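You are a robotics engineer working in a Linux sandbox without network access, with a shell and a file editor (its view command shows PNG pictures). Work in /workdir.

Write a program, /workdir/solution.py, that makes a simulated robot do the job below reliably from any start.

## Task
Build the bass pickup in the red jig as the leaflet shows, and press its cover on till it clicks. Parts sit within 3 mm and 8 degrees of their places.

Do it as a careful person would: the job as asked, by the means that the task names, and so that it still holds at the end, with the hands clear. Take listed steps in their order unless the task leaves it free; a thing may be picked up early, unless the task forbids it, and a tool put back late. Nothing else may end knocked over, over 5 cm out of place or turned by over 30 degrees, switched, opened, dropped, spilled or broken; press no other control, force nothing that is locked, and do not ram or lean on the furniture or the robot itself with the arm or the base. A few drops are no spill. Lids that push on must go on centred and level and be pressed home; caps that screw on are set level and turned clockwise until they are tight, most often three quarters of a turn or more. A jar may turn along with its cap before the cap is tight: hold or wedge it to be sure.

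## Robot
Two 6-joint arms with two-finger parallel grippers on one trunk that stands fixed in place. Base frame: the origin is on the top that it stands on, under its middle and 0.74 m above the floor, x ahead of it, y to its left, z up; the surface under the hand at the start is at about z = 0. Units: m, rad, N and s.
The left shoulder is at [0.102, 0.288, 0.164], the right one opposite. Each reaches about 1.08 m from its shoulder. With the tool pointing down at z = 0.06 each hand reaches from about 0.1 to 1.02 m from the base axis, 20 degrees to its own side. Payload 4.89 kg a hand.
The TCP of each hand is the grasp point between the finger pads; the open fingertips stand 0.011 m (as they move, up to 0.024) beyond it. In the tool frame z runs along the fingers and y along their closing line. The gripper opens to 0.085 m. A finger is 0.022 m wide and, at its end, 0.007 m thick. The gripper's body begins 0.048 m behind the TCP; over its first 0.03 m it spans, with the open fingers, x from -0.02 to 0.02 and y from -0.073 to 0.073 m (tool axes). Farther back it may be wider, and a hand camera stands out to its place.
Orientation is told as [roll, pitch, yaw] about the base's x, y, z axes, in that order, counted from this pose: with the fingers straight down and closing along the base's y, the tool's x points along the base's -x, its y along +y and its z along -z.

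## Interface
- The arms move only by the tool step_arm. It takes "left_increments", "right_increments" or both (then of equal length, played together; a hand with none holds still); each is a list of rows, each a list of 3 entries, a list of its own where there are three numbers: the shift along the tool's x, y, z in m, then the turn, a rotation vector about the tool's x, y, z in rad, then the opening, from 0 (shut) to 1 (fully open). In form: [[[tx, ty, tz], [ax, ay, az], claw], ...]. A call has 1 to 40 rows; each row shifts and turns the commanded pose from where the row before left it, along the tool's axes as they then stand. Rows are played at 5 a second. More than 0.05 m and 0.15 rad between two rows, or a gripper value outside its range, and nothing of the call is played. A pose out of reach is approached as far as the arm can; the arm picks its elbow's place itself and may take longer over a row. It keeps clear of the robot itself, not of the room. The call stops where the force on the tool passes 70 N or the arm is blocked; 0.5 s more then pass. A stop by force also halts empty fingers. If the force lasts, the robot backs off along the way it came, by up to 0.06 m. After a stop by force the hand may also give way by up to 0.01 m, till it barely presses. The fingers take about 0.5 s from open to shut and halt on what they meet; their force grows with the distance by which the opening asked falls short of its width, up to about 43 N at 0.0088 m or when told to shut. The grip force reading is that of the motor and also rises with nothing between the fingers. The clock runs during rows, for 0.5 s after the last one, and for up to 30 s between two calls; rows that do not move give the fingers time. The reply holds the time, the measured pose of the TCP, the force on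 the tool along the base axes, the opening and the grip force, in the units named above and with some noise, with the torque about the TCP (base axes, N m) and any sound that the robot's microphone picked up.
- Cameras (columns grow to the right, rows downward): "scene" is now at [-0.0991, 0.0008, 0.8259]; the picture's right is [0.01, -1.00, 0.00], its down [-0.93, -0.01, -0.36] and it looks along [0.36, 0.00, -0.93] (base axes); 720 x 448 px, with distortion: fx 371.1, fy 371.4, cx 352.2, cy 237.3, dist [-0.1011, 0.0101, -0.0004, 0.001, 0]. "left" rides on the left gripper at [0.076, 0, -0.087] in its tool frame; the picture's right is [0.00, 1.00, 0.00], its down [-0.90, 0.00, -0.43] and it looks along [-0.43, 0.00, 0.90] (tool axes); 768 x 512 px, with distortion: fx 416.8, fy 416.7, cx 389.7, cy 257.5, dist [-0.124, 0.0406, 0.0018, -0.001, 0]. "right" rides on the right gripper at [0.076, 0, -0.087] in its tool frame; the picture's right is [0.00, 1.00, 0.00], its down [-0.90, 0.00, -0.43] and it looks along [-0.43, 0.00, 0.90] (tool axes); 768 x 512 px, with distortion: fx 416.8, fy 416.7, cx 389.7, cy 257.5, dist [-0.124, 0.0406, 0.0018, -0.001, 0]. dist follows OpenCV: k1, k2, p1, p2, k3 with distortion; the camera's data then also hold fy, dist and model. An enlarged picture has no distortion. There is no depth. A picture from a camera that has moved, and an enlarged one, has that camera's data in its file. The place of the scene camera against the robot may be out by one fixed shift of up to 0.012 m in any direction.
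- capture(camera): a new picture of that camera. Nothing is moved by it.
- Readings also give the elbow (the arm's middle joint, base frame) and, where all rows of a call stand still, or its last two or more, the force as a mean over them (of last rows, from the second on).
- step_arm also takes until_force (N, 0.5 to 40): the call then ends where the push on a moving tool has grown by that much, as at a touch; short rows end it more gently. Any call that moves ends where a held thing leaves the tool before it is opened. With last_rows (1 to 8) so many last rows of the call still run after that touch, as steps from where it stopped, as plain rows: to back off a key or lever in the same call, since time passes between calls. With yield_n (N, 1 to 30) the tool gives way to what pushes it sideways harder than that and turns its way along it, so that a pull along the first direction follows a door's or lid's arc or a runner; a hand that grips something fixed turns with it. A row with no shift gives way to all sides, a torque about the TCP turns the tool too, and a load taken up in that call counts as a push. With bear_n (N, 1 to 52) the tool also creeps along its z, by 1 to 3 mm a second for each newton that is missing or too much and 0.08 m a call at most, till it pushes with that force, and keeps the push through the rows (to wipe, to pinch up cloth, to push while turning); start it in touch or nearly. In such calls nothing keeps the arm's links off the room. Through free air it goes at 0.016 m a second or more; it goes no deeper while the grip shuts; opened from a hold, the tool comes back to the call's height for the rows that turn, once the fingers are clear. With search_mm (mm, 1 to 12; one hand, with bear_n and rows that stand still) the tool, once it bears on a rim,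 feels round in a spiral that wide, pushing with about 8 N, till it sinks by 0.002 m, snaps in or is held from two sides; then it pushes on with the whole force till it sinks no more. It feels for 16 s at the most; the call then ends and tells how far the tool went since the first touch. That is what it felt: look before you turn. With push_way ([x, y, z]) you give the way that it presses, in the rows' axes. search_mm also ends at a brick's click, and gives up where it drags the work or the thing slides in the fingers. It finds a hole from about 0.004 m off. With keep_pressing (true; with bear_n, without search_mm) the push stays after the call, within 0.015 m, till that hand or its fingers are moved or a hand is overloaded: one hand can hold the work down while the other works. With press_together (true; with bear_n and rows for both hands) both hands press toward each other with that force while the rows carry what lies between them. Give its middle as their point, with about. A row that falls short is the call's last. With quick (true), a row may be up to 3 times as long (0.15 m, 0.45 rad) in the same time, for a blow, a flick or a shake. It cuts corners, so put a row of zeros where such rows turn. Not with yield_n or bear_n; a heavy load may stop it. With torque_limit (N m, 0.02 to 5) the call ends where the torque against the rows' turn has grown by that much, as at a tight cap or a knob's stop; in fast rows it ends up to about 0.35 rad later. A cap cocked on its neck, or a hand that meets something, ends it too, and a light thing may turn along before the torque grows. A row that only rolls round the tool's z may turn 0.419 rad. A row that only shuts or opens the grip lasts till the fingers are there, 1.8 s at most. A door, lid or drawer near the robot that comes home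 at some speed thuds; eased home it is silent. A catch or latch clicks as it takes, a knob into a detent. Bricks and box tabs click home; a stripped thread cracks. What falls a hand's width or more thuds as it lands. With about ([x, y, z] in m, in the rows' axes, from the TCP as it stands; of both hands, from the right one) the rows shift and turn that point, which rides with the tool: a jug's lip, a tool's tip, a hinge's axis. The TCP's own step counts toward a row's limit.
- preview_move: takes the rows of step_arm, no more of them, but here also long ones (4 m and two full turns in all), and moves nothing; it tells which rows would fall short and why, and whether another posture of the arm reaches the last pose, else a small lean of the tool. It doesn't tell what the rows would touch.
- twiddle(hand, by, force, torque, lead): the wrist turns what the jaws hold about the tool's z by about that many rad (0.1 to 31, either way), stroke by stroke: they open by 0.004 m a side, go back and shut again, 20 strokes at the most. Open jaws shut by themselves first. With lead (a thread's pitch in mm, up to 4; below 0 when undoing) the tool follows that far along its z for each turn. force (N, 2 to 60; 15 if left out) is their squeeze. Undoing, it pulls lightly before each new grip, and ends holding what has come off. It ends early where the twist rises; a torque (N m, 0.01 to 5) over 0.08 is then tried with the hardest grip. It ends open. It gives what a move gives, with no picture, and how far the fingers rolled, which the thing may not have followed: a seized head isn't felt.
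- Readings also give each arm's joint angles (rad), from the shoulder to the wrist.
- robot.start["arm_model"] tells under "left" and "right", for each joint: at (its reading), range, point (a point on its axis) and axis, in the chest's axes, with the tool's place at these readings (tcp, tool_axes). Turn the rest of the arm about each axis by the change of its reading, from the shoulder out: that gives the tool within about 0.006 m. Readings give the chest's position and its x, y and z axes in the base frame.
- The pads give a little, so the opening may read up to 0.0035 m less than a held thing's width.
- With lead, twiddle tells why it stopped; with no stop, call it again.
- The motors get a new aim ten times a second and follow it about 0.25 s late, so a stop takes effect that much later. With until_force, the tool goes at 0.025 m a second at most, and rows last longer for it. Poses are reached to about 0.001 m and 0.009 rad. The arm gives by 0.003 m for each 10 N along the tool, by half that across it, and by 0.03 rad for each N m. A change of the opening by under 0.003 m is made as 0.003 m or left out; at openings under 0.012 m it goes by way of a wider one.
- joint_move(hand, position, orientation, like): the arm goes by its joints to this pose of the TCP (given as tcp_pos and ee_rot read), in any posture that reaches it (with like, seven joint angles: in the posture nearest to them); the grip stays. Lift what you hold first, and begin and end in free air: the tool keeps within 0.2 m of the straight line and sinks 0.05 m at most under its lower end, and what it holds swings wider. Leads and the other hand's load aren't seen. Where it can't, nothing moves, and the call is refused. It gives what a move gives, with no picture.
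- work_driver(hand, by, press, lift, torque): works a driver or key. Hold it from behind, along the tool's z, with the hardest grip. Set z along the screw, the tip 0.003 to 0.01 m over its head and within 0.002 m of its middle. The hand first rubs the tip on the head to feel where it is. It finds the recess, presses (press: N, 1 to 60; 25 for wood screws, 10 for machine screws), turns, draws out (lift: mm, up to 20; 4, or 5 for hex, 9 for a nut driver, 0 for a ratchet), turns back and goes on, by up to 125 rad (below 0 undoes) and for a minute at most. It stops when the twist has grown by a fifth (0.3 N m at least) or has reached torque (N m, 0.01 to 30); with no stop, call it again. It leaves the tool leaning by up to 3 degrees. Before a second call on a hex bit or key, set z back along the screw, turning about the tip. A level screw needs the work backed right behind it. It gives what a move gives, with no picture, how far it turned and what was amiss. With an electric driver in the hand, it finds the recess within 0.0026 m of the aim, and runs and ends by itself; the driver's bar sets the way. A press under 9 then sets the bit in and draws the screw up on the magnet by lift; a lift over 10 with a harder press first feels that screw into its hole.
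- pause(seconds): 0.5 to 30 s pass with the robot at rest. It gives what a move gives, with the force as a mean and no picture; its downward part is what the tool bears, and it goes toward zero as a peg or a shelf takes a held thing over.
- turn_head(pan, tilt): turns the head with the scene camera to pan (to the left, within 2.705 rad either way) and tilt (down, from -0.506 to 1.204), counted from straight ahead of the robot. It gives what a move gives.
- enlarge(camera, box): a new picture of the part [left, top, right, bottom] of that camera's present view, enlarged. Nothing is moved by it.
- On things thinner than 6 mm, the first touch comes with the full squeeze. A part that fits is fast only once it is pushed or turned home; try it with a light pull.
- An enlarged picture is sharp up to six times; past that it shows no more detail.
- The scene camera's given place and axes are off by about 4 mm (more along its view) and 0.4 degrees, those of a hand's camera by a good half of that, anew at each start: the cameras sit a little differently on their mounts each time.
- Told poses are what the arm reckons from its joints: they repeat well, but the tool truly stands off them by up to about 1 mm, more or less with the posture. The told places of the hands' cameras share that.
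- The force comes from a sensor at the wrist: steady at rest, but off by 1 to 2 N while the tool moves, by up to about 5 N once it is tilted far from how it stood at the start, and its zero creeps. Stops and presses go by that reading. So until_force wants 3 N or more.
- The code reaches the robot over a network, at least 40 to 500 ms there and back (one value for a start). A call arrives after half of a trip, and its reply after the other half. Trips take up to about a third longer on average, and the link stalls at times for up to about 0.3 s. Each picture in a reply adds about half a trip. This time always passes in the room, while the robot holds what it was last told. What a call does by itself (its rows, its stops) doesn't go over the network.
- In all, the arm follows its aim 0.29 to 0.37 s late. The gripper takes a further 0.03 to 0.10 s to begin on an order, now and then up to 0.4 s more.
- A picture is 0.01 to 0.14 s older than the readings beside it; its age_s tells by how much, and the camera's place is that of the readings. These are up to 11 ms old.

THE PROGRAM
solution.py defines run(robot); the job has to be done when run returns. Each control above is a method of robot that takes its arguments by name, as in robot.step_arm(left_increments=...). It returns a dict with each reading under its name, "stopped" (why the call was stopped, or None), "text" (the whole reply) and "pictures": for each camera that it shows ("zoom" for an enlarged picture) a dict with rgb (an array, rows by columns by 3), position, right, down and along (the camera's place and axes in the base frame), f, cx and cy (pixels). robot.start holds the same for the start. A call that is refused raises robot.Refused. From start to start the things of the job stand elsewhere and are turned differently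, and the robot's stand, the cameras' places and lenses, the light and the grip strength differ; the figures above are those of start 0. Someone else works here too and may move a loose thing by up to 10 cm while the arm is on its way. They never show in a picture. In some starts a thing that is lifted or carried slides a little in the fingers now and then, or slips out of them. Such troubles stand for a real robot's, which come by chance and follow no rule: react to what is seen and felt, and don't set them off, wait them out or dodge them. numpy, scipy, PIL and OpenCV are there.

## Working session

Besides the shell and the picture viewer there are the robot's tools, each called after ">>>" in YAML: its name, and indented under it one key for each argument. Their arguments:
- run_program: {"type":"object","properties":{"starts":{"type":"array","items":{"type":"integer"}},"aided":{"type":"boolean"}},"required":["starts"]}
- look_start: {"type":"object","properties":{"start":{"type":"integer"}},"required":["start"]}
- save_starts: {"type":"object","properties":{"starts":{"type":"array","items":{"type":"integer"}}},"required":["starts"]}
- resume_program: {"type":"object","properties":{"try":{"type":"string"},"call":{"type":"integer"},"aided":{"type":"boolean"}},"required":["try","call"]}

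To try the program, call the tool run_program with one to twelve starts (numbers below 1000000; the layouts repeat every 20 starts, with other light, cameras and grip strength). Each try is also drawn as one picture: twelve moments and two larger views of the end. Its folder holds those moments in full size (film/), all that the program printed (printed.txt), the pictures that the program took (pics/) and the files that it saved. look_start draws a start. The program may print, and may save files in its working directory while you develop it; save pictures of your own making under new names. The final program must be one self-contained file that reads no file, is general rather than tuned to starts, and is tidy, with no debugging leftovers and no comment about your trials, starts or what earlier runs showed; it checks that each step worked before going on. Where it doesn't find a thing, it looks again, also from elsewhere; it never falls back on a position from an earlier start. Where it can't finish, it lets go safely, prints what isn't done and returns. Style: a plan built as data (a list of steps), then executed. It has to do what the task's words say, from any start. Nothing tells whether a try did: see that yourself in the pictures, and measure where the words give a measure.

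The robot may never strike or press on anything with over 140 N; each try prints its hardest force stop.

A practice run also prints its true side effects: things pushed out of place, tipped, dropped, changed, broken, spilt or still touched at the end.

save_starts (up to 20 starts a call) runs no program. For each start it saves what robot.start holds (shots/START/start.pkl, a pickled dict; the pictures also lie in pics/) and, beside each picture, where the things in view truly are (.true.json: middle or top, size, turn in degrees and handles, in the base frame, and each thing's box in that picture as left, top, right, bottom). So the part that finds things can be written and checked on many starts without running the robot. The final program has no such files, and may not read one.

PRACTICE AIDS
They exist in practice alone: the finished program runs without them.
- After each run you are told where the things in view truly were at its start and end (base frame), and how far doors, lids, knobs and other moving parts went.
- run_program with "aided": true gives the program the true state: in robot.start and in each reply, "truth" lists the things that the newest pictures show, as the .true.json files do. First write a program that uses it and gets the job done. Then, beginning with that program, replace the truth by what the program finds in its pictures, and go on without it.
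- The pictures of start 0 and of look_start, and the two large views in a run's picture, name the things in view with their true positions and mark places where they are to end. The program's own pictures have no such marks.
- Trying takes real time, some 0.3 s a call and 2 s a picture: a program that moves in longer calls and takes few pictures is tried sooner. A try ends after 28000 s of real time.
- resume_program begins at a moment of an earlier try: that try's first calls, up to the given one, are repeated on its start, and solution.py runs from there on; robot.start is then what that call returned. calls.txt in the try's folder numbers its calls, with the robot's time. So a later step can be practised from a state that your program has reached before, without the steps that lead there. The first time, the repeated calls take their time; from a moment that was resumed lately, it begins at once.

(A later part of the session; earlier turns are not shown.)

```bash
cd /workdir && sed -n 860,1290p solution.py
```

```text
        self.bench = bench
        self.arms = [Arm(robot, "left"), Arm(robot, "right")]
        self.working = None

    def clock(self):
        return max(arm.time for arm in self.arms)

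    def arms_for(self, point):
        """Both arms, the one that suits this place first."""
        border = 0 if self.working is None else -70 * self.working.side
        return self.arms if point[1] > border else self.arms[::-1]

    def room(self, arm, poses, width, solids, load=None):
        """The least room round the fingers and their load at these poses, with more kept round the arm."""
        poses = np.asarray(poses)
        balls = arm_balls(poses, arm.side, round(width))
        if balls is None:
            return -np.inf
        tips = finger_balls(round(width)) if load is None else np.vstack([finger_balls(round(width)), load.balls()])
        return min(clearance(placed_balls(poses, tips), solids, 20), clearance(balls[:, 9:], solids, 26) - 6)

    def meets_other_arm(self, arm, poses):
        """Tells whether the arm comes near the other one, as that stands when parked."""
        other = self.arms[arm is self.arms[0]]
        parked = frame(*np.multiply(PARKING[0], (1, other.side, 1))) @ DOWN if other is self.working else other.pose
        own, others = arm_balls(np.asarray(poses), arm.side, 85), arm_balls(parked[None], other.side, 85)
        return own is not None and others is not None and ball_gap(own, others).min() < 60

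    def routes(self, arm, goal):
        """Ways to the goal, short ones first: a straight leg out, swings, and a straight leg in."""
        start, dice = arm.aim, np.random.default_rng(0)
        ends = [(shifted(start, out * way_out), shifted(goal, back * way_in)) for out, back in LIFTS
                for way_out, way_in in ((UP, UP), (-start[:3, 2], -goal[:3, 2]))]
        for first, last in ends:
            yield first, last
        for _ in range(150):
            first, last = ends[dice.integers(len(ends))]
            place = dice.uniform((220, -50, 110), (480, 420, 420)) * (1, arm.side, 1)
            yield first, frame(*place, yaw=dice.uniform(-np.pi, np.pi)) @ DOWN, last

    def travel(self, arm, goal, then=()):
        """Takes the arm to the goal, if there is a way and it can go on from there as told."""
        self.employ(arm)
        solids, asked = self.bench.obstacles(arm.load and arm.load.part), 0

        def room(poses, *more):
            return self.room(arm, poses, arm.gap, [*solids, *more], arm.load)

        room_out, room_in = min(room([arm.aim]) - 0.3, 2), min(room([goal]) - 0.3, 2)
        short_cut = line_between(arm.aim, goal, 10)
        if len(short_cut) < 8 and room(short_cut) > max(min(room_out, room_in), 0):
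            return self.follow(arm, [*short_cut, goal])
        for stops in self.routes(arm, goal) if room_in > -1 else ():
            if room(stops, ALL_LOW_THINGS) < 10:
                continue
            leg_out, leg_in = line_between(arm.aim, stops[0], 20), line_between(stops[-1], goal, 20)
            if room(leg_out) < room_out or room(leg_in) < room_in:
                continue
            swings = [swing(a, b, arm.side) for a, b in zip(stops, stops[1:])]
            if any(room(leg, ALL_LOW_THINGS) < 10 for leg in swings):
                continue
            poses = [pose for leg in (leg_out, *swings, leg_in) for pose in (*leg, leg[-1])]
            if self.meets_other_arm(arm, poses[::3]):
                continue
            if arm.can_play([*poses, *then]):
                return self.follow(arm, poses)
            asked += 1
            if asked == 3:
                break
        arm.barred.append(goal)
        return False

    def follow(self, arm, poses):
        if not arm.play(poses):
            arm.check_load()
            raise Setback(f"the {arm.name} arm stopped on its way")
        return True

    def employ(self, arm):
        """Parks the other arm, if that has been at work."""
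        if self.working not in (None, arm):
            self.park(self.working)
        self.working = arm

    def park(self, arm):
        self.working = arm
        if not any(self.travel(arm, frame(x, arm.side * y, z) @ DOWN) for x, y, z in PARKING):
            raise Setback(f"the {arm.name} arm finds no way out")
        self.working = None

    def outlooks(self, arm, centre, reach, lean):
        """Tool poses from which the camera looks down on the centre at about this lean, handy ones first."""
        poses, costs = [], []
        for extra, bearing, yaw in itertools.product((0, 0.2, 0.4, 0.6), np.arange(8) * np.pi / 4, np.arange(12) * np.pi / 6):
            if lean + extra > 0 or bearing == 0:
                slant = twisted((lean + extra) * np.array([0, 0, 0, np.cos(bearing), np.sin(bearing), 0]))
                pose = frame(*centre) @ slant @ frame(0, 0, reach, yaw, 0.25) @ DOWN @ frame(*-LENS[:3, 3])
                poses.append(pose)
                costs.append(12 * extra + 2 * tilt_of(pose))
        moves = np.abs(joints_for(poses, arm.side) - joints_for(arm.pose, arm.side)) @ (1, 1, 1, 0.5, 0.5, 0.5)
        return [poses[k] for k in np.argsort(np.nan_to_num(moves, nan=99) + costs)]

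    def look(self, arm, centre, radius, reach, lean=0.0, unlike=()):
        """A picture of the place from another side than the views in unlike; None if there is no such view."""
        solids, points, tries = self.bench.obstacles(), around(centre, radius), 0
        for pose in self.outlooks(arm, centre, reach, lean):
            eye = (pose @ LENS)[:3, 3]
            if any(unit(eye - centre) @ unit(view.eye - centre) > 0.94 for view in unlike):
                continue
            if any(solid.hides(eye, centre) for solid in self.bench.tall_things()):
                continue
            if self.room(arm, [pose], arm.gap, solids) > 12:
                if self.travel(arm, pose):
                    return arm.photograph(points)
                tries += 1
                if tries == 6:
                    break
        return None


# ---------------------------------------------------------------- finding things

@dataclass(frozen=True)
class Look:
    """How to tell a kind of part from above: its stance, the least score, and the range of log(red / blue)."""
    shape: Shape
    stance: np.ndarray
    pitch: float
    least: float
    warmth: tuple


LOOKS = [Look(COVER, frame(z=20), 1.5, 0.66, (-0.3, 0.6)),
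         Look(PLATE, frame(z=16), 1.5, 0.55, (0.2, 1.5)),
         Look(COIL, frame(z=14), 1.2, 0.54, (-0.6, 0.4)),
         Look(BAR, frame(z=17), 1.2, 0.6, (-0.6, 0.15)),
         Look(SPACER, frame(z=17), 0.9, 0.62, (0.12, 0.9)),
         Look(POLE, frame(z=15), 0.5, 0.45, (-0.6, 0.35)),
         Look(POLE, frame(z=7, pitch=np.pi / 2), 0.7, 0.42, (-0.6, 0.35))]
COPPER = (0.5, 2.5)
GROOVE_HEIGHT = 40.8
STOCK = {PLATE: 1, SPACER: 2, BAR: 1, COIL: 2, POLE: 8, COVER: 1}
CELLS = [(170, 190), (170, 20), (170, -150), (0, -150), (0, 20), (0, 190),
         (-170, 190), (-170, 20), (-170, -150), (-340, -150), (-340, 20), (-340, 190)]
WIDER_CELLS = [(x, y) for x in (-85, -255, -425, 85, 255, 425) for y in (-65, 105, 275, -235) if y > -200 or x < -200]
TIPS = [frame(roll=roll, pitch=pitch) for roll, pitch in ((0, 0), (0.5, 0), (-0.5, 0), (0, 0.3), (0, -0.3))]
POLE_TIPS = [frame(pitch=pitch) for pitch in (0, 0.35, -0.35, 0.7, -0.7)]


def is_lying(shape, pose):
    return shape.is_round and tilt_of(pose) > 0.8


def is_on_edge(shape, pose):
    return shape in ON_EDGE and abs(pose[2, 1]) > 0.8


def is_level(part):
    return tilt_of(part.pose) < 0.03


def righted(shape, pose):
    """The same pose of a part, told so that its top is uppermost."""
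    pose = pose if pose[2, 2] >= 0 else pose @ frame(roll=np.pi)
    return frame(*pose[:3, 3], np.arctan2(pose[1, 2], pose[0, 2]), tilt_of(pose)) if shape.is_round else pose


def outline(part, margin):
    """The corners of a box round a part."""
    corners = np.array(list(itertools.product((-1, 1), repeat=3))) * part.shape.half
    return np.vstack([carried(part.pose, corners) + shift for shift in around(np.zeros(3), margin)])


def look_of(shape, pose):
    return next(look for look in LOOKS if look.shape is shape and is_lying(shape, look.stance) == is_lying(shape, pose))


def has_colour(view, shape, pose, known=False):
    """Tells a part from cloth, jig, holes and bare board by the colour of its top.

    A lying pole shines in streaks. A standing one is brighter than a hole, unless it mirrors the hand that has come for it.
    """
    along, across = np.meshgrid(np.linspace(-0.7, 0.7, 9), np.linspace(-0.7, 0.7, 9))
    lying = is_lying(shape, pose)
    face = (-np.sqrt(1 - across ** 2), across, along) if lying else (along * 0.8, across, 1 + 0 * along)
    low, high = look_of(shape, pose).warmth
    if is_on_edge(shape, pose):
        face = (along * 0.8, np.sign(pose[2, 1]) + 0 * along, across * 0.8)
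        low, high = COPPER if shape is COIL else (low, high)
    colours = view.colours(carried(pose, np.stack(face, -1) * shape.half), 0.3)
    red, green, blue = 2 * np.log(np.median(colours, (0, 1)))
    if not low < red - blue < high or green - (red + blue) / 2 < -0.15:
        return False
    if lying:
        streaks = colours.mean((1, 2))
        return streaks.std() > max(0.33, 1.25 * (colours.mean(2) - streaks[:, None]).std())
    surround = view.colours(pose[:3, 3] + 35 * np.stack([along, across, 0 * along], -1), 1)
    return known or not shape.is_round or np.median(colours) > 0.6 * np.median(surround)


def overlap(a, b):
    """Tells whether two parts would cover one another, seen from above."""
    body_a, body_b = (part.shape.solids[0].moved(shifted(part.pose, -part.pose[2, 3] * UP)) for part in (a, b))
    if distance(body_a.pose, body_b.pose) > np.linalg.norm(body_a.half) + np.linalg.norm(body_b.half):
        return False
    return min(one.distance_to(np.vstack([other.skin(4)[:, :3], other.pose[:3, 3]]) * (1, 1, 0)).min()
               for one, other in ((body_a, body_b), (body_b, body_a))) < -min(2.5, 0.9 * min(*body_a.half, *body_b.half))


class Scout:
    """Finds the jig, the leaflet and the parts, and keeps the model of the bench up to date."""

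    def __init__(self, pilot):
        self.pilot, self.bench = pilot, pilot.bench
        self.unsearched = []

    def overview(self, arm, pose):
        if not self.pilot.travel(arm, pose @ DOWN):
            return []
        return [arm.photograph(carried(arm.pose @ LENS, [(-9, -9, 1), (9, 9, 1)]))]

    def find_jig(self):
        """Looks down from high up, from one place after another, till the jig shows."""
        for x, y in ((300, 0), (300, 200), (300, -200), (450, 100), (450, -100), (230, 0)):
            arm = self.pilot.arms_for((x, y))[0]
            for view in self.overview(arm, frame(x, y, 330, pitch=0.25)):
                for rough in sweep(view, JIG, frame(z=JIG_HEIGHT), np.array([x - 20.0, y, 0]), 230, 2.0, 0.25)[:6]:
                    match = fit(JIG, rough.pose, [view], (3, 3, 3, 0.003, 0.003, 0.03))
                    red, green, blue = np.median(view.colours(carried(match.pose, around((0, 0, 7), 38))[None], 1)[0], 0)
                    if match.score > 0.55 and red > 1.15 * max(green, blue):
                        return self.bench.move_jig(frame(*match.pose[:3, 3], yaw_of(match.pose) % np.pi))
        raise Setback("the jig is nowhere in sight")

    def check_jig(self):
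        """Looks whether the jig is still in its place, and finds it again if it is not."""
        for _ in range(2):
            view = self.view_of(self.bench.jig[:3, 3], 90, 250)
            match = view and fit(JIG, self.bench.jig, [view], (3, 3, 0.3, 0.002, 0.002, 0.03), self.bodies())
            if match and match.score > 0.65:
                return self.bench.move_jig(match.pose)
            self.find_jig()

    def find_leaflet(self):
        expected = self.bench.board @ frame(70, -150, -JIG_HEIGHT)
        views = []
        for aside in (230, 140):
            for arm in self.pilot.arms_for((0, 0)):
                views += self.overview(arm, expected @ frame(arm.side * aside, -30, 400, (arm.side + 1) * np.pi / 2, 0.1))
            match = leaflet_in(views, expected)
            if match.score > 0.4:
                self.bench.leaflet = match.pose
                return
        raise Setback("the leaflet is nowhere in sight")

    def calibrate(self, arm):
        """Learns how the camera sits from views all round the jig, and the height of the hand from a touch."""
        bench, views, poses = self.bench, [], []
        arm.lens_error = np.eye(4)
        for quarter, height in ((0, 220), (0, 85), (1, 85), (2, 85), (3, 85)):
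            pose = bench.jig @ frame(z=height, yaw=(-1 - arm.side * quarter) * np.pi / 2) @ frame(x=60 - 0.55 * height) @ DOWN
            if self.pilot.travel(arm, pose):
                view = arm.photograph(carried(bench.jig, JIG.rims[:, :3] * 1.1))
                match = fit(JIG, bench.jig, [view], (3, 3, 3, 0.01, 0.01, 0.02))
                if match.score > 0.55:
                    views.append(view)
                    poses.append(match.pose)
        if len(views) < 3:
            raise Setback(f"the {arm.name} camera has too few views of the jig")
        error, seen = lens_error_from(views, poses)
        felt = self.touch_jig(arm, seen) - JIG.half[2]
        arm.lens_error = frame(*LENS[2, :3] * (seen[2, 3] - felt)) @ error
        if not any(other.offset.any() for other in self.pilot.arms):
            bench.jig = bench.board = frame(*seen[:2, 3], JIG_HEIGHT, yaw_of(seen))
        arm.shift_origin(bench.jig[:3, 3] - (*seen[:2, 3], felt))

    def touch_jig(self, arm, jig):
        """The height at which the shut fingers touch the jig's rim."""
        arm.grip(0)
        hover = jig @ frame(0, 36, JIG.half[2] + finger_reach(0) + 12, -np.pi / 2) @ DOWN
        if not self.pilot.travel(arm, hover) or not arm.feel(raised(hover, -20)):
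            raise Setback(f"the {arm.name} hand does not feel the jig")
        height = arm.height_above(frame(z=finger_reach(0)))
        arm.move(raised(hover, 10))
        arm.grip(FULL_GAP)
        return height

    def settle(self, shape, pose, views, slack=1.5, caught=False):
        """The best fit of a part that rests about here; a caught one may also hang just as the pose says."""
        hiders, sight = self.bench.tall_things(), views[0].eye - pose[:3, 3]
        best, rests = Match(pose, 0.0), self.bench.rests(shape, pose)
        if caught and not any(abs(rest[2, 3] - pose[2, 3]) < 1.8 and tilt_of(inverse(rest) @ pose) < 0.07 for rest in rests):
            rests.append(pose)
        for rest in rests:
            tipped = rest is pose or tilt_of(rest) > 0.03 and not shape.is_round
            rest = shifted(rest, sight * (1, 1, 0) * (rest[2, 3] - pose[2, 3]) / sight[2])
            lean = 0.06 if tipped else 0.002
            turn = 0.001 if shape.is_round and not is_lying(shape, rest) else 0.02 * slack * (3 if shape.is_round else 1)
            match = fit(shape, rest, views, (slack, slack, 1.0 if tipped else 0.3, lean, lean, turn), hiders)
            if match.score - 0.03 * tipped > best.score:
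                best = Match(match.pose, match.score - 0.03 * tipped)
        return best

    def is_possible(self, part, view):
        """Tells whether the part is at hand, clear of the robot and the leaflet, and not a seated one seen again."""
        x, y, _ = centre = part.pose[:3, 3]
        tops = [carried(other.pose, other.shape.half * UP) for other in (part, *self.bench.seated()) if other.shape is part.shape]
        pixels = view.pixels(np.array(tops))
        return (distance(part.pose, self.bench.board) < 560 and np.hypot(x - SHOULDER[0], abs(y) + SHOULDER[1]) > 85
                and all(solid.distance_to(centre) > 3 for solid in self.bench.tall_things())
                and (np.linalg.norm(pixels[1:] - pixels[0], axis=1) > 5 * view.scale(centre)).all())

    def recheck(self, parts, views, centre, span):
        """Fits those of the parts anew that lie in a square about the centre, and forgets any that no longer shows."""
        bench, hiders = self.bench, self.bench.tall_things()
        for part in parts:
            if np.abs(part.pose[:2, 3] - centre[:2]).max() < span and views[0].shows(part.pose[None, :3, 3], hiders)[0]:
                if part.studied:
                    match = fit(part.shape, part.pose, views, (0.8, 0.8, 0.02, 0.001, 0.001, 0.03), hiders)
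                else:
                    match = self.settle(part.shape, part.pose, views, 0.8, bench.is_on_jig(part))
                if (match.score > 0.85 * look_of(part.shape, part.pose).least
                        and (part.studied or has_colour(views[0], part.shape, match.pose, True))):
                    part.pose, part.score = match.pose, match.score
                else:
                    bench.parts.remove(part)

    def scan(self, view, centre, span, shapes):
        """Brings the model up to date within a square about the centre."""
        bench, found = self.bench, []
        self.recheck(bench.loose(), [view], centre, span)
        for look in (look for look in LOOKS if look.shape in shapes):
            roughs = sweep(view, look.shape, look.stance, centre * (1, 1, 0), span, look.pitch, 0.55 * look.least)
            for rough in roughs[:40 if look.shape.is_round else 6]:
                if has_colour(view, look.shape, rough.pose):
                    match = self.settle(look.shape, rough.pose, [view])
                    part = Part(look.shape, match.pose, match.score)
                    if match.score > look.least and has_colour(view, part.shape, part.pose) and self.is_possible(part, view):
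                        found.append(part)
        self.merge(bench.loose(), found)

    def merge(self, known, found):
        """Makes these the loose parts; of two in one place the larger, or else the clearer one, is kept."""
        kept = []
        for part in sorted(known + found, key=lambda part: -part.score - 0.3 * (not part.shape.is_round) - 0.05 * (part in known)):
            if not any(overlap(part, other) for other in kept):
                kept.append(part)
        self.bench.parts = self.bench.seated() + kept

    def view_of(self, centre, radius, reach, lean=0.0, unlike=()):
        """A picture of the place by whichever camera gets a view of it; None if neither does."""
        views = (self.pilot.look(arm, centre, radius, reach, lean, unlike) for arm in self.pilot.arms_for(centre))
        return next(filter(None, views), None)

    def search(self, centre, span=95, lean=0.0):
        """Scans a square about the centre for the kinds of part that are still needed."""
        for _ in range(20):
            if min(solid.distance_to(centre) for solid in self.bench.tall_things()) < 0.45 * span:
                centre = centre + (10 * np.sign(self.bench.board[0, 3] - centre[0]), 0, 0)
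        wanted = [shape for shape, count in STOCK.items() if sum(part.shape is shape for part in self.bench.seated()) < count]
        view = self.view_of(centre, 1.2 * span, 120 + 2 * span, lean)
        if view:
            self.scan(view, centre, span, wanted)

    def fit_anyhow(self, shape, pose, views):
        """The pose that best fits a thing that may be tipped any way, and lie high or low, where it shows from above."""
        body, sight = carried(pose, shape.solids[0].skin(4)[:, :3]), views[0].eye - pose[:3, 3]
        ground, hiders = self.bench.ground(body), self.bench.tall_things()
        rises = np.linspace(ground.max(), ground.min(), 1 + int(np.ptp(ground) / 8)) + 1 - body[:, 2].min()
        matches = [Match(shifted(pose, rise * sight / sight[2]) @ tip, 0.0)
                   for rise in rises for tip in (POLE_TIPS if shape.is_round else TIPS)]
        for spread, count in (((2.5, 2.5, 4, 0.15, 0.1, 0.06), 3), ((1.5, 1.5, 1.5, 0.08, 0.08, 0.03), 1)):
            matches = sorted((fit(shape, match.pose, views, spread, hiders, match.pose[:3, :3]) for match in matches),
                             key=lambda match: -match.score)[:count]
        return matches[0].pose

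    def leads(self, look, model, turn, views, centre, span):
        """Rough matches of a model at all heights about the centre; a pole is also sought in the groove between the coils."""
        top = self.bench.ground(np.vstack([around(centre, radius) for radius in np.linspace(0, span, 6)])).max()
        floors = [centre * (1, 1, 0) + z * UP for z in np.linspace(0, top - BOARD_TOP, 1 + int(top / 20))]
        roughs = [rough for floor in floors
                  for rank, rough in enumerate(sweep(views[0], model, look.stance, floor, span, look.pitch, 0.5 * look.least)[:40])
                  if rank == 0 or any(has_colour(view, look.shape, rough.pose @ turn) for view in views)]
        yield from sorted(roughs, key=lambda rough: -rough.score)[:1 + len(floors) + span // 15]
        if model is POLE and top > GROOVE_HEIGHT:
            groove = (self.bench.jig @ frame(x, 0, GROOVE_HEIGHT + POLE.corner - JIG_HEIGHT, 0, np.pi / 2) for x in range(-39, 40, 6))
            yield max((fit(POLE, pose, views, (2, 2, 0.3, 0.002, 0.002, 0.05)) for pose in groove), key=lambda match: match.score)

    def askew_parts(self, shape, views, centre, span):
        """The parts of this kind that the views show about the centre, however they lie."""
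        models = [(shape, np.eye(4))] + ([(ON_EDGE[shape], frame(roll=np.pi / 2))] if shape in ON_EDGE else [])
        look = look_of(shape, frame(pitch=np.pi / 2))
        for model, turn in models:
            for rough in self.leads(look, model, turn, views, centre, span):
                pose = righted(model, self.fit_anyhow(model, rough.pose, views))
                match = self.settle(model, pose, views, 0.8, True)
                part = Part(shape, righted(shape, match.pose @ turn), match.score, studied=True)
                body = np.vstack([part.solids()[0].skin(3), (*part.pose[:3, 3], min(3, *shape.half))])
                if (match.score > max(look.least, 0.5) and sum(has_colour(view, shape, part.pose) for view in views) > 1
                        and self.is_possible(part, views[0]) and clearance(body, self.bench.fixtures()) > -2.5):
                    yield part

    def study(self, shape, centre, span=95):
        """Looks at a place from three sides, which shows a part even if it is caught on something."""
        views = []
        for lean in (0.0, 0.45, 0.45):
            views += filter(None, [self.view_of(centre, span + shape.half.max(), 170 + span, lean, views)])
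        if views:
            self.recheck(self.bench.loose(shape), views, centre, span)
            found = list(self.askew_parts(shape, views, centre, span))
            kept = [part for part in self.bench.loose() if part.shape is not shape or not any(overlap(part, new) for new in found)]
            self.merge(kept, found)

    def survey(self):
        for x, y in CELLS:
            self.search(carried(self.bench.board, (x, y, 0)))

    def start_afresh(self, shape):
        """Counts the whole bench as still to be searched: from above, from the side, and from several sides."""
        cells = carried(self.bench.board, [(x, y, 0) for x, y in CELLS + WIDER_CELLS])
        self.unsearched = [partial(self.search, cell, lean=lean) for lean in (0.0, 0.3) for cell in cells]
        self.unsearched += [partial(self.study, shape, cell) for cell in cells[:len(CELLS)]]

    def choose(self, shape):
        """The loose part of this kind to take next; the search goes on while none is known that promises well."""
        bench = self.bench
        while True:
            part = min(bench.loose(shape), default=None,
                       key=lambda part: (bench.tries(part) - 2.5 * bench.is_on_jig(part), -part.score))
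            if self.unsearched and (part is None or bench.tries(part) > 3):
                self.unsearched.pop(0)()
            elif part is None:
```

```bash
cd /workdir && sed -n 1290,1600p solution.py
```

```text
            elif part is None:
                raise Setback(f"no {shape.name} is in sight")
            elif not part.studied and (bench.tries(part) or bench.is_on_jig(part) or not (shape.is_round or is_level(part))):
                self.study(shape, part.pose[:3, 3], 20)
                part.studied = True
            else:
                return part

    def refit_load(self, arm, view):
        """Sees how the held part lies: the fingers give sideways, and it may have slid or swung between them."""
        shape, guess, axes = arm.load.part.shape, arm.pose @ arm.load.pose, arm.pose[:3, :3]
        first = fit(shape, guess, [view], (0.4, 1.2, 0.3, 0.004, 0.01, 0.004), axes=axes)
        aside = axes[:, 1] * ((first.pose - guess)[:3, 3] @ axes[:, 1])
        view.blinds = [solid.moved(frame(*aside)) for solid in view.blinds]
        held, *slid = (fit(shape, shifted(guess, aside), [view], (across, 0.5, along, 0.004, turn, 0.006), axes=axes)
                       for across, along, turn in ((0.4, 0.3, 0.01), (0.4, 2.5, 0.08), (2.5, 0.3, 0.08)))
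        best = max(slid, key=lambda match: match.score)
        arm.load.pose = inverse(arm.pose) @ (best if best.score > held.score + 0.08 else held).pose

    def bodies(self, *but):
        return [part.solids()[0] for part in self.bench.seated() if part not in but]

    def follow_jig(self, arm, part):
        """Makes the jig's place in the model agree with what this camera sees past the part."""
        view = arm.photograph(carried(self.bench.jig, JIG.rims[:, :3] * 1.05))
        match = fit(JIG, self.bench.jig, [view], (1.2, 1.2, 0.2, 0.002, 0.002, 0.01), self.bodies() + part.solids()[:1])
        if match.score < 0.6:
            raise Setback("the jig is not where it was")
        self.bench.move_jig(match.pose)

    def fit_on_jig(self, part, view, spread, hiders):
        """Where a part that sits level on the jig is, and how well it shows there."""
        shape = PLATE_PINS if part.shape is PLATE else part.shape
        return fit(shape, part.pose, [view], (spread, spread, 0.1, 0.001, 0.001, spread / 80), hiders)

    def line_up(self, arm, support):
        """Sees the held part and what it goes onto, a seated part or else the jig; gives the pose of that."""
        held = arm.held_part()
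        self.follow_jig(arm, held)
        view = arm.photograph(np.vstack([outline(held, 8), *([] if support is None else [outline(support, 3)])]))
        self.refit_load(arm, view)
        if support is None:
            return self.bench.jig
        return self.fit_on_jig(support, view, 0.3, self.bodies(support) + arm.held_part().solids()[:1]).pose

    def is_in_seat(self, arm, part):
        """Tells whether the part shows at its place in the model, and notes just where."""
        before = inverse(self.bench.jig) @ part.pose
        self.follow_jig(arm, part)
        seat = part.pose = self.bench.jig @ before
        match = self.fit_on_jig(part, arm.photograph(outline(part, 8)), 0.7, self.bodies())
        part.pose = frame(*match.pose[:2, 3], seat[2, 3], yaw_of(match.pose))
        return match.score > 0.4 and distance(seat, part.pose) < 2


# ---------------------------------------------------------------- choosing grasps

@dataclass(frozen=True)
class Handle:
    """Two opposite faces of a part. The pose is midway between their upper edges, with y across them.

    Bites tell how far down the faces the fingers reach, offsets how far along them. On a narrow handle
    the bite counts at its middle, elsewhere at the fingers' lowest corner.
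    """
    pose: np.ndarray
    width: float
    bites: tuple
    offsets: tuple = (0,)
    cost: float = 0.0
    narrow: bool = False
    turns: int = 2


@dataclass(frozen=True)
class Handling:
    """How a kind of part is held, how far above its seat it begins to enter, how far it may settle by itself,
    and where and how far apart the fingers are that press on it."""
    handles: tuple
    entry: float
    drop: float
    press_gap: float = 0.0
    press_at: np.ndarray = field(default_factory=frame)


def both_ways(*offsets):
    return (0, *offsets, *(-offset for offset in offsets))


def askew(shape):
    """Handles on two opposite long edges of a tipped part, for a hand that has no room to tip as far."""
    for roll in (0.3, 0.42):
        _, y, z = carried(frame(roll=-roll), shape.half)
        yield from (Handle(frame(roll=side * roll) @ frame(z=-z), 2 * y, (2.5, 1.7), both_ways(10, 20)) for side in (-1, 1))


def edgewise(shape, *bites):
    """Handles on a part that stands on a long side: on its flat faces, and on its ends if the fingers span them."""
    length, height, thickness = 2 * shape.half
    for side in (-1, 1):
        top = frame(roll=side * np.pi / 2) @ frame(z=height / 2)
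        yield Handle(top, thickness, bites, both_ways(length / 5), cost=8)
        if length < FULL_GAP:
            yield Handle(top @ frame(yaw=np.pi / 2), length, bites, cost=8)


HANDLING = {
    PLATE: Handling((*(Handle(frame(x, z=19.25), 27, (14, 10)) for x in (-40, 40)),
                     Handle(frame(z=1.25), 54, (4,), both_ways(12, 24))), RECESS, 5, 22),
    SPACER: Handling((Handle(frame(z=3), 10, (4.8,), both_ways(6)),
                      Handle(frame(z=3, yaw=np.pi / 2), 46, (4.8,), cost=3), *edgewise(SPACER, 7, 4.5)),
                     18, 8, 10, frame(12, yaw=np.pi / 2)),
    BAR: Handling((Handle(frame(z=3), 13, (4.8, 4), both_ways(10, 20)),
                   Handle(frame(z=3, yaw=np.pi / 2), 68, (4.8,), cost=3), *edgewise(BAR, 7, 4.5)), 6, 1),
    COIL: Handling((Handle(frame(z=6), 23, (9, 5.5, 3.5), both_ways(10, 20, 30)), *askew(COIL), *edgewise(COIL, 7, 5)), 12, 7),
    POLE: Handling((Handle(frame(z=11), 9.5, (11, 8, 5.5, 3.4), both_ways(5), narrow=True, turns=12),), 18, 10),
    COVER: Handling((Handle(frame(z=11), 54, (14, 9, 5), both_ways(12, 24)),), 22, 1)}
LYING_POLE_HANDLES = (Handle(frame(x=-4.75, pitch=-np.pi / 2), 9.5, (8.6, 6.5), both_ways(2, 4, 6, 8, 12)),
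                      Handle(frame(x=-4.75, pitch=-np.pi / 2) @ frame(yaw=np.pi / 2), 22, (8.6, 7, 6), both_ways(4, 8, 10),
                             narrow=True))
LEANS = both_ways(0.2, 0.4, 0.6, 0.8, 1.05)
HOVER, LET_GO = 32.0, 5.0


@dataclass(frozen=True)
class Grasp:
    """An arm, its tool's pose in the part's frame, the width held, and where the part is to go."""
    arm: Arm
    hold: np.ndarray
    width: float
    opening: float
    goal: np.ndarray


def holds(part):
    """Ways to hold a part as it rests: cost, tool pose in the part's frame, width."""
    tilt = tilt_of(part.pose) if part.shape.is_round else 0
    for handle in (*(HANDLING[part.shape].handles if tilt < 1.2 else ()), *(LYING_POLE_HANDLES if tilt > 0.5 else ())):
        turns = np.linspace(0, 2 * np.pi, handle.turns, endpoint=False)
        for bite, offset, turn, lean in itertools.product(handle.bites, handle.offsets, turns, LEANS):
            along_face, along_tips = (0, offset) if handle.narrow else (offset, -11 * np.sign(lean))
            tips = frame(along_face, 0, -bite, pitch=lean) @ frame(along_tips)
            cost = handle.cost + 40 / bite + 5 * abs(lean) + abs(offset) / (5 if handle.narrow else 12)
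            yield cost, handle.pose @ frame(yaw=turn) @ tips @ DOWN @ frame(z=-finger_reach(handle.width)), handle.width


def alike(shape, pose):
    """The poses of a part that come to the same as this one."""
    if not shape.is_round:
        return [pose, pose @ frame(yaw=np.pi)]
    return [pose @ frame(yaw=yaw, roll=roll) for roll in (0, np.pi) for yaw in np.arange(8) * np.pi / 4]


class Planner:
    """Finds grasps with room for the hand both where a part is and where it is to go."""

    def __init__(self, pilot):
        self.pilot, self.bench = pilot, pilot.bench

    def room_to_take(self, arm, part, hold, width, opening):
        """The room round the open fingers on their way down to a part, up to 4 mm."""
        tool, others = part.pose @ hold, self.bench.obstacles(part)
        way = [raised(tool, height) for height in (2, 8, 16, HOVER)]
        if any(self.pilot.room(arm, [tool], gap, others) < 0.4 for gap in (width, opening)):
            return 0
        if arm.is_barred_from(way[-1]) or self.pilot.meets_other_arm(arm, way[::3]):
            return 0
        return min(self.pilot.room(arm, way, opening, others + part.solids()), 4)

    def opening_for(self, arm, part, hold, width):
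        """The opening that has the most room, and that room."""
        best = 0, 0
        if self.pilot.room(arm, [part.pose @ hold], width, self.bench.obstacles(part)) > 0.4:
            for margin in (12, 8, 5, 3.5):
                if best[0] < margin / 2 - 0.5:
                    opening = min(width + margin, FULL_GAP)
                    best = max(best, (self.room_to_take(arm, part, hold, width, opening), opening))
        return best[::-1]

    def release_height(self, arm, part, tool, width, drop):
        """How far above this tool pose the fingers have room to let go; None if that is more than the drop."""
        others = self.bench.obstacles(part)

        def is_clear(height):
            return all(self.pilot.room(arm, [raised(tool, height)], gap, others) > 0.45 for gap in (width, width + LET_GO))

        if tool[2, 2] > -0.4 or not is_clear(drop):
            return None
        return next((height for height in np.arange(0, drop, 0.5) if is_clear(height)), drop)

    def best_goal(self, arm, part, hold, width, goals, drop):
        """The cost of bringing the held part to the handiest of the goals, and that goal."""
        start, best = joints_for(part.pose @ hold, arm.side), (np.inf, None)
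        for goal in goals:
            tool = goal @ hold
            height = self.release_height(arm, part, tool, width, drop)
            hover = [raised(tool, HOVER)]
            if height is not None and self.pilot.room(arm, hover, width, self.bench.tall_things()) > 8:
                cost = 0.3 * height + 0.1 * np.abs(joints_for(tool, arm.side) - start).sum()
                if cost < best[0] and not arm.is_barred_from(hover[0]) and not self.pilot.meets_other_arm(arm, hover):
                    best = cost, goal
        return best

    def grasp(self, part, goals, drop):
        """The best grasp for bringing the part to one of the goals; None if there is none."""
        arms = self.pilot.arms_for(part.pose[:3, 3])
        options = [(cost + 1.5 * rank, arm, hold, width) for cost, hold, width in holds(part) for rank, arm in enumerate(arms)]
        best, least, weighed = None, np.inf, 0
        for cost, arm, hold, width in sorted(options, key=lambda option: option[0]):
            if cost >= least or weighed == 12:
                break
            opening, room = self.opening_for(arm, part, hold, width)
            cost += 4 - room
            if room > 1 and cost < least:
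                extra, goal = self.best_goal(arm, part, hold, width, goals, drop)
                weighed += goal is not None
                if cost + extra < least:
                    best, least = Grasp(arm, hold, width, opening, goal), cost + extra
        return best

    def pushes(self, part):
        """Ways to push a hemmed-in part along the board's axes: arm, the pose of its shut fingers beside it, and the shift."""
        others, body = self.bench.obstacles(part), part.solids()[0].skin(3)
        foot = frame(*part.pose[:2, 3], body[:, 2].min() + 3 + finger_reach(0), yaw_of(self.bench.board))
        ways = [foot @ frame(yaw=quarter * np.pi / 2) for quarter in range(4)]
        for way in sorted(ways, key=lambda way: -clearance(body + np.r_[12 * way[:3, 0] + 3 * UP, 0], others)):
            behind, shift = carried(inverse(way), body[:, :3])[:, 0].min() - 13, 24 * way[:3, 0]
            for aside, turn, arm in itertools.product(both_ways(4, 8), (0, np.pi), self.pilot.arms_for(foot[:3, 3])):
                tool = way @ frame(behind, aside, yaw=turn) @ DOWN
                if self.pilot.room(arm, [tool, *line_between(tool, shifted(tool, shift), 8)], 0, others) > 1:
                    yield arm, tool, shift

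    def free_spots(self, part, stance):
        """A few poses in which the part would rest on bare board or table, with room all round, where it has not been tried."""
        bench, shape, spots = self.bench, part.shape, []
        upright = [solid for solid in bench.obstacles(part) if solid.pose[2, 3] + solid.half[2] > BOARD_TOP + 1]
        places = carried(bench.board, list(itertools.product(range(-320, 241, 20), range(-100, 161, 20), (0,))))
        home = (part.pose[:3, 3] + carried(bench.jig, (0, 60, 0))) / 2
        body = shape.solids[0].moved(stance).skin(8)[:, :3]
        depth = -body[:, 2].min()
        for x, y, _ in places[np.argsort(np.linalg.norm(places - home, axis=1))]:
            level = frame(x, y, 0, yaw_of(bench.board))
            ground = bench.ground(carried(level, np.vstack([body + shift for shift in around(np.zeros(3), 12)])))
            taken = [*bench.tried, *(spot[:2, 3] for spot in spots)]
            untried = all(np.hypot(*(place - (x, y))) > 50 for place in taken)
            if np.ptp(ground) < 0.5 and ground[0] < BOARD_TOP + 1 and x > 170 and untried:
                level = raised(level, ground[0] + depth)
                if clearance(np.c_[carried(level, body), np.zeros(len(body))], upright) > 24:
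                    spots.append(level @ stance)
            if len(spots) == 5:
                break
        return spots

    def resting_goals(self, part):
        """Lists of poses for setting the part aside, best first: level or upright; else a pole lying along or across
        the board, and a flat part tipped so far that it falls flat, or as tipped as it is."""
        yield [pose for spot in self.free_spots(part, np.eye(4)) for pose in alike(part.shape, spot)]
        if part.shape.is_round:
            spots = self.free_spots(part, frame(pitch=np.pi / 2))
            for heading in (0, np.pi / 2):
                yield [spot @ frame(roll=heading + turn) for spot in spots for turn in (0, np.pi)]
        else:
            spots = self.free_spots(part, frame(roll=0.8))
            yield [levelled(spot) @ frame(yaw=yaw, roll=roll) for spot in spots for yaw in (0, np.pi) for roll in (0.8, -0.8)]
            yield self.free_spots(part, inverse(levelled(part.pose)) @ part.pose)

    def staging_grasp(self, part):
        """A grasp for setting an awkward part straight, or at least where there is room."""
        return next(filter(None, (self.grasp(part, goals, 1) for goals in self.resting_goals(part))), None)

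    def resting_goal(self, arm):
        """Where the held part can be set aside; failing that, where it came from."""
        load = arm.load
        choices = (self.best_goal(arm, load.part, inverse(load.pose), load.width, goals, 2)[1]
                   for goals in self.resting_goals(load.part))
        return next((goal for goal in choices if goal is not None), load.part.pose)


# ---------------------------------------------------------------- the plan

@dataclass(frozen=True, eq=False)
class Step:
    """Puts a part at a place on the part of an earlier step, or on the jig."""
    title: str
    shape: Shape
    place: np.ndarray
    onto: "Step" = None
    clicks: bool = False


def make_plan():
    plate = Step("baseplate into the jig", PLATE, frame(z=JIG.half[2] - RECESS + PLATE.half[2]))
    spacers = [Step(f"{end} spacer onto its pins", SPACER, frame(x, 0, 4.25, np.pi / 2), plate)
               for end, x in (("left", 40), ("right", -40))]
    bar = Step("alnico bar between the ribs", BAR, frame(z=4.25), plate)
    coils = {row: Step(f"{row} coil onto its pins", COIL, frame(0, y, 13.25), plate) for row, y in (("front", 12), ("rear", -12))}
    poles = [Step(f"pole piece {number} into the {row} coil", POLE, frame(x, 0, -1), coil)
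             for row, coil in coils.items() for number, x in enumerate(POLE_XS, 1)]
    cover = Step("cover on till it clicks", COVER, frame(z=12.25), plate, clicks=True)
    return [plate, *spacers, bar, *coils.values(), *poles, cover]


# ---------------------------------------------------------------- doing the steps

ATTEMPTS, STEP_SECONDS = 12, 1200
SQUEEZE = 6.0
SEATED_WITHIN = 0.9
NUDGES = [np.zeros(3), *around(np.zeros(3), 1.2)[::2], *around(np.zeros(3), 2.2)[1::2]]


class Builder:
    """Carries out the steps of the plan."""
```

```bash
cd /workdir && sed -n 1600,1850p solution.py
```

```text
    """Carries out the steps of the plan."""

    def __init__(self, robot):
        self.bench = Bench()
        self.pilot = Pilot(robot, self.bench)
        self.scout, self.planner = Scout(self.pilot), Planner(self.pilot)
        self.fitted = {}

    def prepare(self):
        """Finds the jig and the leaflet, gets to know both cameras, and surveys the bench."""
        for arm in self.pilot.arms:
            arm.rise(max(360 - arm.pose[2, 3], 0))
        for _ in range(3):
            try:
                for arm in self.pilot.arms:
                    self.pilot.park(arm)
                self.scout.find_jig()
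                self.scout.find_leaflet()
                for arm in self.pilot.arms_for((0, 0))[::-1]:
                    self.scout.calibrate(arm)
                return self.scout.survey()
            except Setback as setback:
                print(f"looking round: {setback}")
        raise Setback("the bench cannot be made out")

    def seats(self, step):
        return alike(step.shape, (self.bench.jig if step.onto is None else self.fitted[step.onto].pose) @ step.place)

    def carry_out(self, step):
        self.scout.start_afresh(step.shape)
        self.bench.tried.clear()
        for arm in self.pilot.arms:
            arm.barred.clear()
        deadline = self.pilot.clock() + STEP_SECONDS
        for attempt in itertools.takewhile(lambda _: self.pilot.clock() < deadline, range(ATTEMPTS)):
            try:
                if attempt:
                    self.recover(step)
                part = self.fallen_home(step) or self.insert(step, self.fetch(step))
                self.confirm(step, self.pilot.working, part)
                self.fitted[step] = part
                return
            except Setback as setback:
                print(f"{step.title}: {setback}")
        raise Setback("all attempts have failed")

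    def fallen_home(self, step):
        """A loose part that seems to lie in the step's seat already; None if there is none."""
        for part in self.bench.loose(step.shape):
            if distance(part.pose, self.seats(step)[0]) < 2.5 and is_level(part) and self.bench.tries(part) < 2:
                part.pose = nearest_of(self.seats(step), part.pose)
                return part
        return None

    def fetch(self, step):
        """Brings a part to above its seat; an awkward one is set straight first. Gives the arm that holds it."""
        handling = HANDLING[step.shape]
        for _ in range(7):
            part = self.scout.choose(step.shape)
            direct = self.planner.grasp(part, self.seats(step), handling.drop) if is_level(part) else None
            grasp = direct or self.planner.staging_grasp(part)
            if grasp is None:
                self.bench.note_try(part)
                if part.studied and part.score > 0.55:
                    self.push_out(part)
                self.scout.search(part.pose[:3, 3], 50)
            elif self.approach(part, grasp):
                self.take(part, grasp)
                if direct:
                    self.carry(grasp.arm, grasp.goal, max(handling.entry + 8, 24))
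                    return grasp.arm
                self.set_down(grasp.arm, grasp.goal)
        raise Setback(f"no {step.shape.name} can be taken")

    def push_out(self, part):
        """Gently pushes on a part that leaves no room for the fingers; that also turns it square to the board."""
        for arm, tool, shift in itertools.islice(self.planner.pushes(part), 4):
            self.pilot.employ(arm)
            arm.grip(0)
            if self.pilot.travel(arm, raised(tool, HOVER), [tool]):
                if not arm.feel(tool, 4, 3):
                    arm.feel(shifted(tool, shift), 6, 2)
                    arm.move(shifted(arm.aim, -0.1 * shift))
                arm.rise(HOVER)
                part.studied = False
                return

    def approach(self, part, grasp):
        """Hovers over the part and looks again; tells whether the grasp still holds good."""
        arm, before = grasp.arm, part.pose
        self.pilot.employ(arm)
        arm.grip(grasp.opening)
        if not self.pilot.travel(arm, raised(before @ grasp.hold, HOVER), [before @ grasp.hold]):
            return False
        self.scout.scan(arm.photograph(outline(part, 30)), before[:3, 3], 35, {part.shape, POLE})
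        if part not in self.bench.parts:
            self.bench.note_try(part)
            self.scout.search(before[:3, 3], 125)
            return False
        change = twist_of(inverse(before) @ part.pose)
        if np.linalg.norm(change[:3]) > 4 or np.linalg.norm(change[3:]) > (0.3 if part.shape.is_round else 0.08):
            return False
        return self.planner.room_to_take(arm, part, grasp.hold, grasp.width, grasp.opening) > 0.7

    def take(self, part, grasp):
        arm, tool = grasp.arm, part.pose @ grasp.hold
        self.bench.note_try(part)
        part.studied = False
        if not arm.move(raised(tool, 20), 8) or arm.feel(raised(tool, 3)) or not arm.move(tool):
            raise Setback(f"the fingers met something on their way to the {part.shape.name}")
        arm.grip(grasp.width - SQUEEZE)
        if not -PAD_GIVE < arm.gap - grasp.width < 1.5:
            arm.grip(max(grasp.opening, arm.gap + LET_GO))
            raise Setback(f"the fingers did not close on the {part.shape.name}")
        arm.load, arm.heard_click = Load(part, inverse(grasp.hold), grasp.width), False
        arm.rise(HOVER)
        arm.check_load()

    def carry(self, arm, goal, height):
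        """Brings the held part to this height above the goal."""
        tool = goal @ inverse(arm.load.pose)
        if not self.pilot.travel(arm, raised(tool, height), [raised(tool, 1)]):
            raise Setback(f"there is no way to carry the {arm.load.part.shape.name}")
        arm.check_load()

    def let_go(self, arm, pose):
        """Opens the fingers and lifts them off the part, which comes to rest in this pose."""
        part, width = arm.load.part, arm.load.width
        part.pose, arm.load = pose, None
        arm.grip(width + LET_GO)
        if abs(arm.aim[2, 1]) > 0.3:
            arm.move(arm.aim @ frame(z=-15), 5)
        arm.rise(HOVER)
        return part

    def set_down(self, arm, goal):
        self.carry(arm, goal, 20)
        self.scout.refit_load(arm, arm.photograph(outline(arm.held_part(), 10)))
        tool = goal @ inverse(arm.load.pose)
        arm.move(raised(tool, 7), 8)
        arm.feel(raised(tool, -4), 3, 1.5)
        arm.check_load()
        self.let_go(arm, next(iter(self.bench.rests(arm.load.part.shape, goal)), goal))

    def insert(self, step, arm):
        """Lines the held part up by sight and lowers it by touch; where it meets a rim, it is eased in or tried close by."""
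        handling, load = HANDLING[step.shape], arm.load
        support = self.scout.line_up(arm, self.fitted.get(step.onto))
        seat = nearest_of(alike(step.shape, support @ step.place), arm.held_part().pose)
        low = self.planner.release_height(arm, load.part, seat @ inverse(load.pose), load.width, handling.drop + 2)
        if low is None:
            raise Setback(f"the {step.shape.name} has slid too far in the fingers")
        inside = max(handling.entry - 2.5, low)
        for nudge in NUDGES:
            tool = shifted(seat, nudge) @ inverse(load.pose)
            arm.move(raised(tool, handling.entry + 2.5), 4)
            held_up = arm.feel(raised(tool, inside), 3, 1) and arm.height_above(tool) > inside + 1.2
            if held_up and arm.has_load():
                arm.bear_down(4, 1.0)
            arm.check_load()
            if not held_up or arm.height_above(tool) < inside + 1.2:
                if inside > low:
                    arm.feel(raised(tool, low), 8, 2.5)
                return self.let_go(arm, seat)
            arm.rise(5)
        raise Setback(f"the {step.shape.name} does not enter")

    def confirm(self, step, arm, part):
        """Presses the part home, and checks by touch and by sight that it is there."""
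        tool = self.reach_over(arm, part)
        height = self.height_felt(arm, tool)
        for force in (20, 35, 52) if step.clicks else (10, 20):
            if arm.heard_click if step.clicks else height < SEATED_WITHIN:
                break
            arm.bear_down(force, 0 if step.clicks else 1.5)
            arm.move(raised(tool, height + 6), 4)
            height = self.height_felt(arm, tool)
        arm.move(raised(tool, HOVER), 8)
        arm.grip(2 * part.shape.half[1] + 24)
        if abs(height) > 1.5 or step.clicks and not arm.heard_click or not self.scout.is_in_seat(arm, part):
            self.bench.note_try(part)
            part.pose = raised(part.pose, max(height, 0))
            raise Setback(f"the {part.shape.name} is not home")
        part.seated = True

    def reach_over(self, arm, part):
        """Brings the fingers above the part, ready to press; gives the pose in which they should touch it."""
        handling = HANDLING[part.shape]
        touch = raised(handling.press_at, part.shape.half[2] + finger_reach(handling.press_gap)) @ DOWN
        tools = [pose @ touch for pose in alike(part.shape, levelled(part.pose)) if pose[2, 2] > 0]
        arm.grip(handling.press_gap)
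        for tool in sorted(tools, key=lambda tool: -tool[:3, 0] @ arm.pose[:3, 0]):
            if self.pilot.travel(arm, raised(tool, 24)):
                return tool
        raise Setback(f"there is no way to feel the {part.shape.name}")

    def height_felt(self, arm, tool):
        """How far above this pose the tool touches something."""
        arm.feel(raised(tool, -4), 4, 2.5)
        return arm.height_above(tool)

    def recover(self, step):
        """Empties the working hand, lifts it, and looks where things have got to; a lost part may have fallen home."""
        arm = self.pilot.working or self.pilot.arms[0]
        below, lost = carried(arm.pose, (0, 0, 25)) * (1, 1, 0) + JIG_HEIGHT * UP, None
        if arm.has_load():
            arm.rise(20)
            self.set_down(arm, self.planner.resting_goal(arm))
        elif arm.load is not None:
            lost, arm.load, seat = arm.load.part, None, self.seats(step)[0]
            lost.pose = seat
            if np.linalg.norm((seat[:3, 3] - below)[:2]) > 60:
                self.bench.parts.remove(lost)
            self.scout.start_afresh(step.shape)
        else:
            arm.rise(HOVER)
        self.scout.check_jig()
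        self.scout.search(below, 110)
        if lost and not self.fallen_home(step):
            self.scout.study(step.shape, below, 70)

    def stand_clear(self):
        """Sets down what is still held, if need be straight below the hand, and parks the working arm."""
        arm = self.pilot.working
        if arm is not None and arm.has_load():
            with suppress(Setback):
                self.set_down(arm, self.planner.resting_goal(arm))
        if arm is not None and arm.has_load():
            arm.feel(raised(arm.aim, -arm.aim[2, 3]))
            self.let_go(arm, arm.held_part().pose)
        if arm is not None:
            arm.load = None
            try:
                self.pilot.park(arm)
            except Setback:
                arm.rise(100)


def run(robot):
    builder, plan = Builder(robot), make_plan()
    try:
        builder.prepare()
        for step in plan:
            builder.carry_out(step)
    except Setback as setback:
        print(f"Giving up: {setback}.")
    builder.stand_clear()
    undone = [step.title for step in plan if step not in builder.fitted]
    print("Not done: " + "; ".join(undone) if undone else "The pickup is built and its cover has clicked home.")
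```

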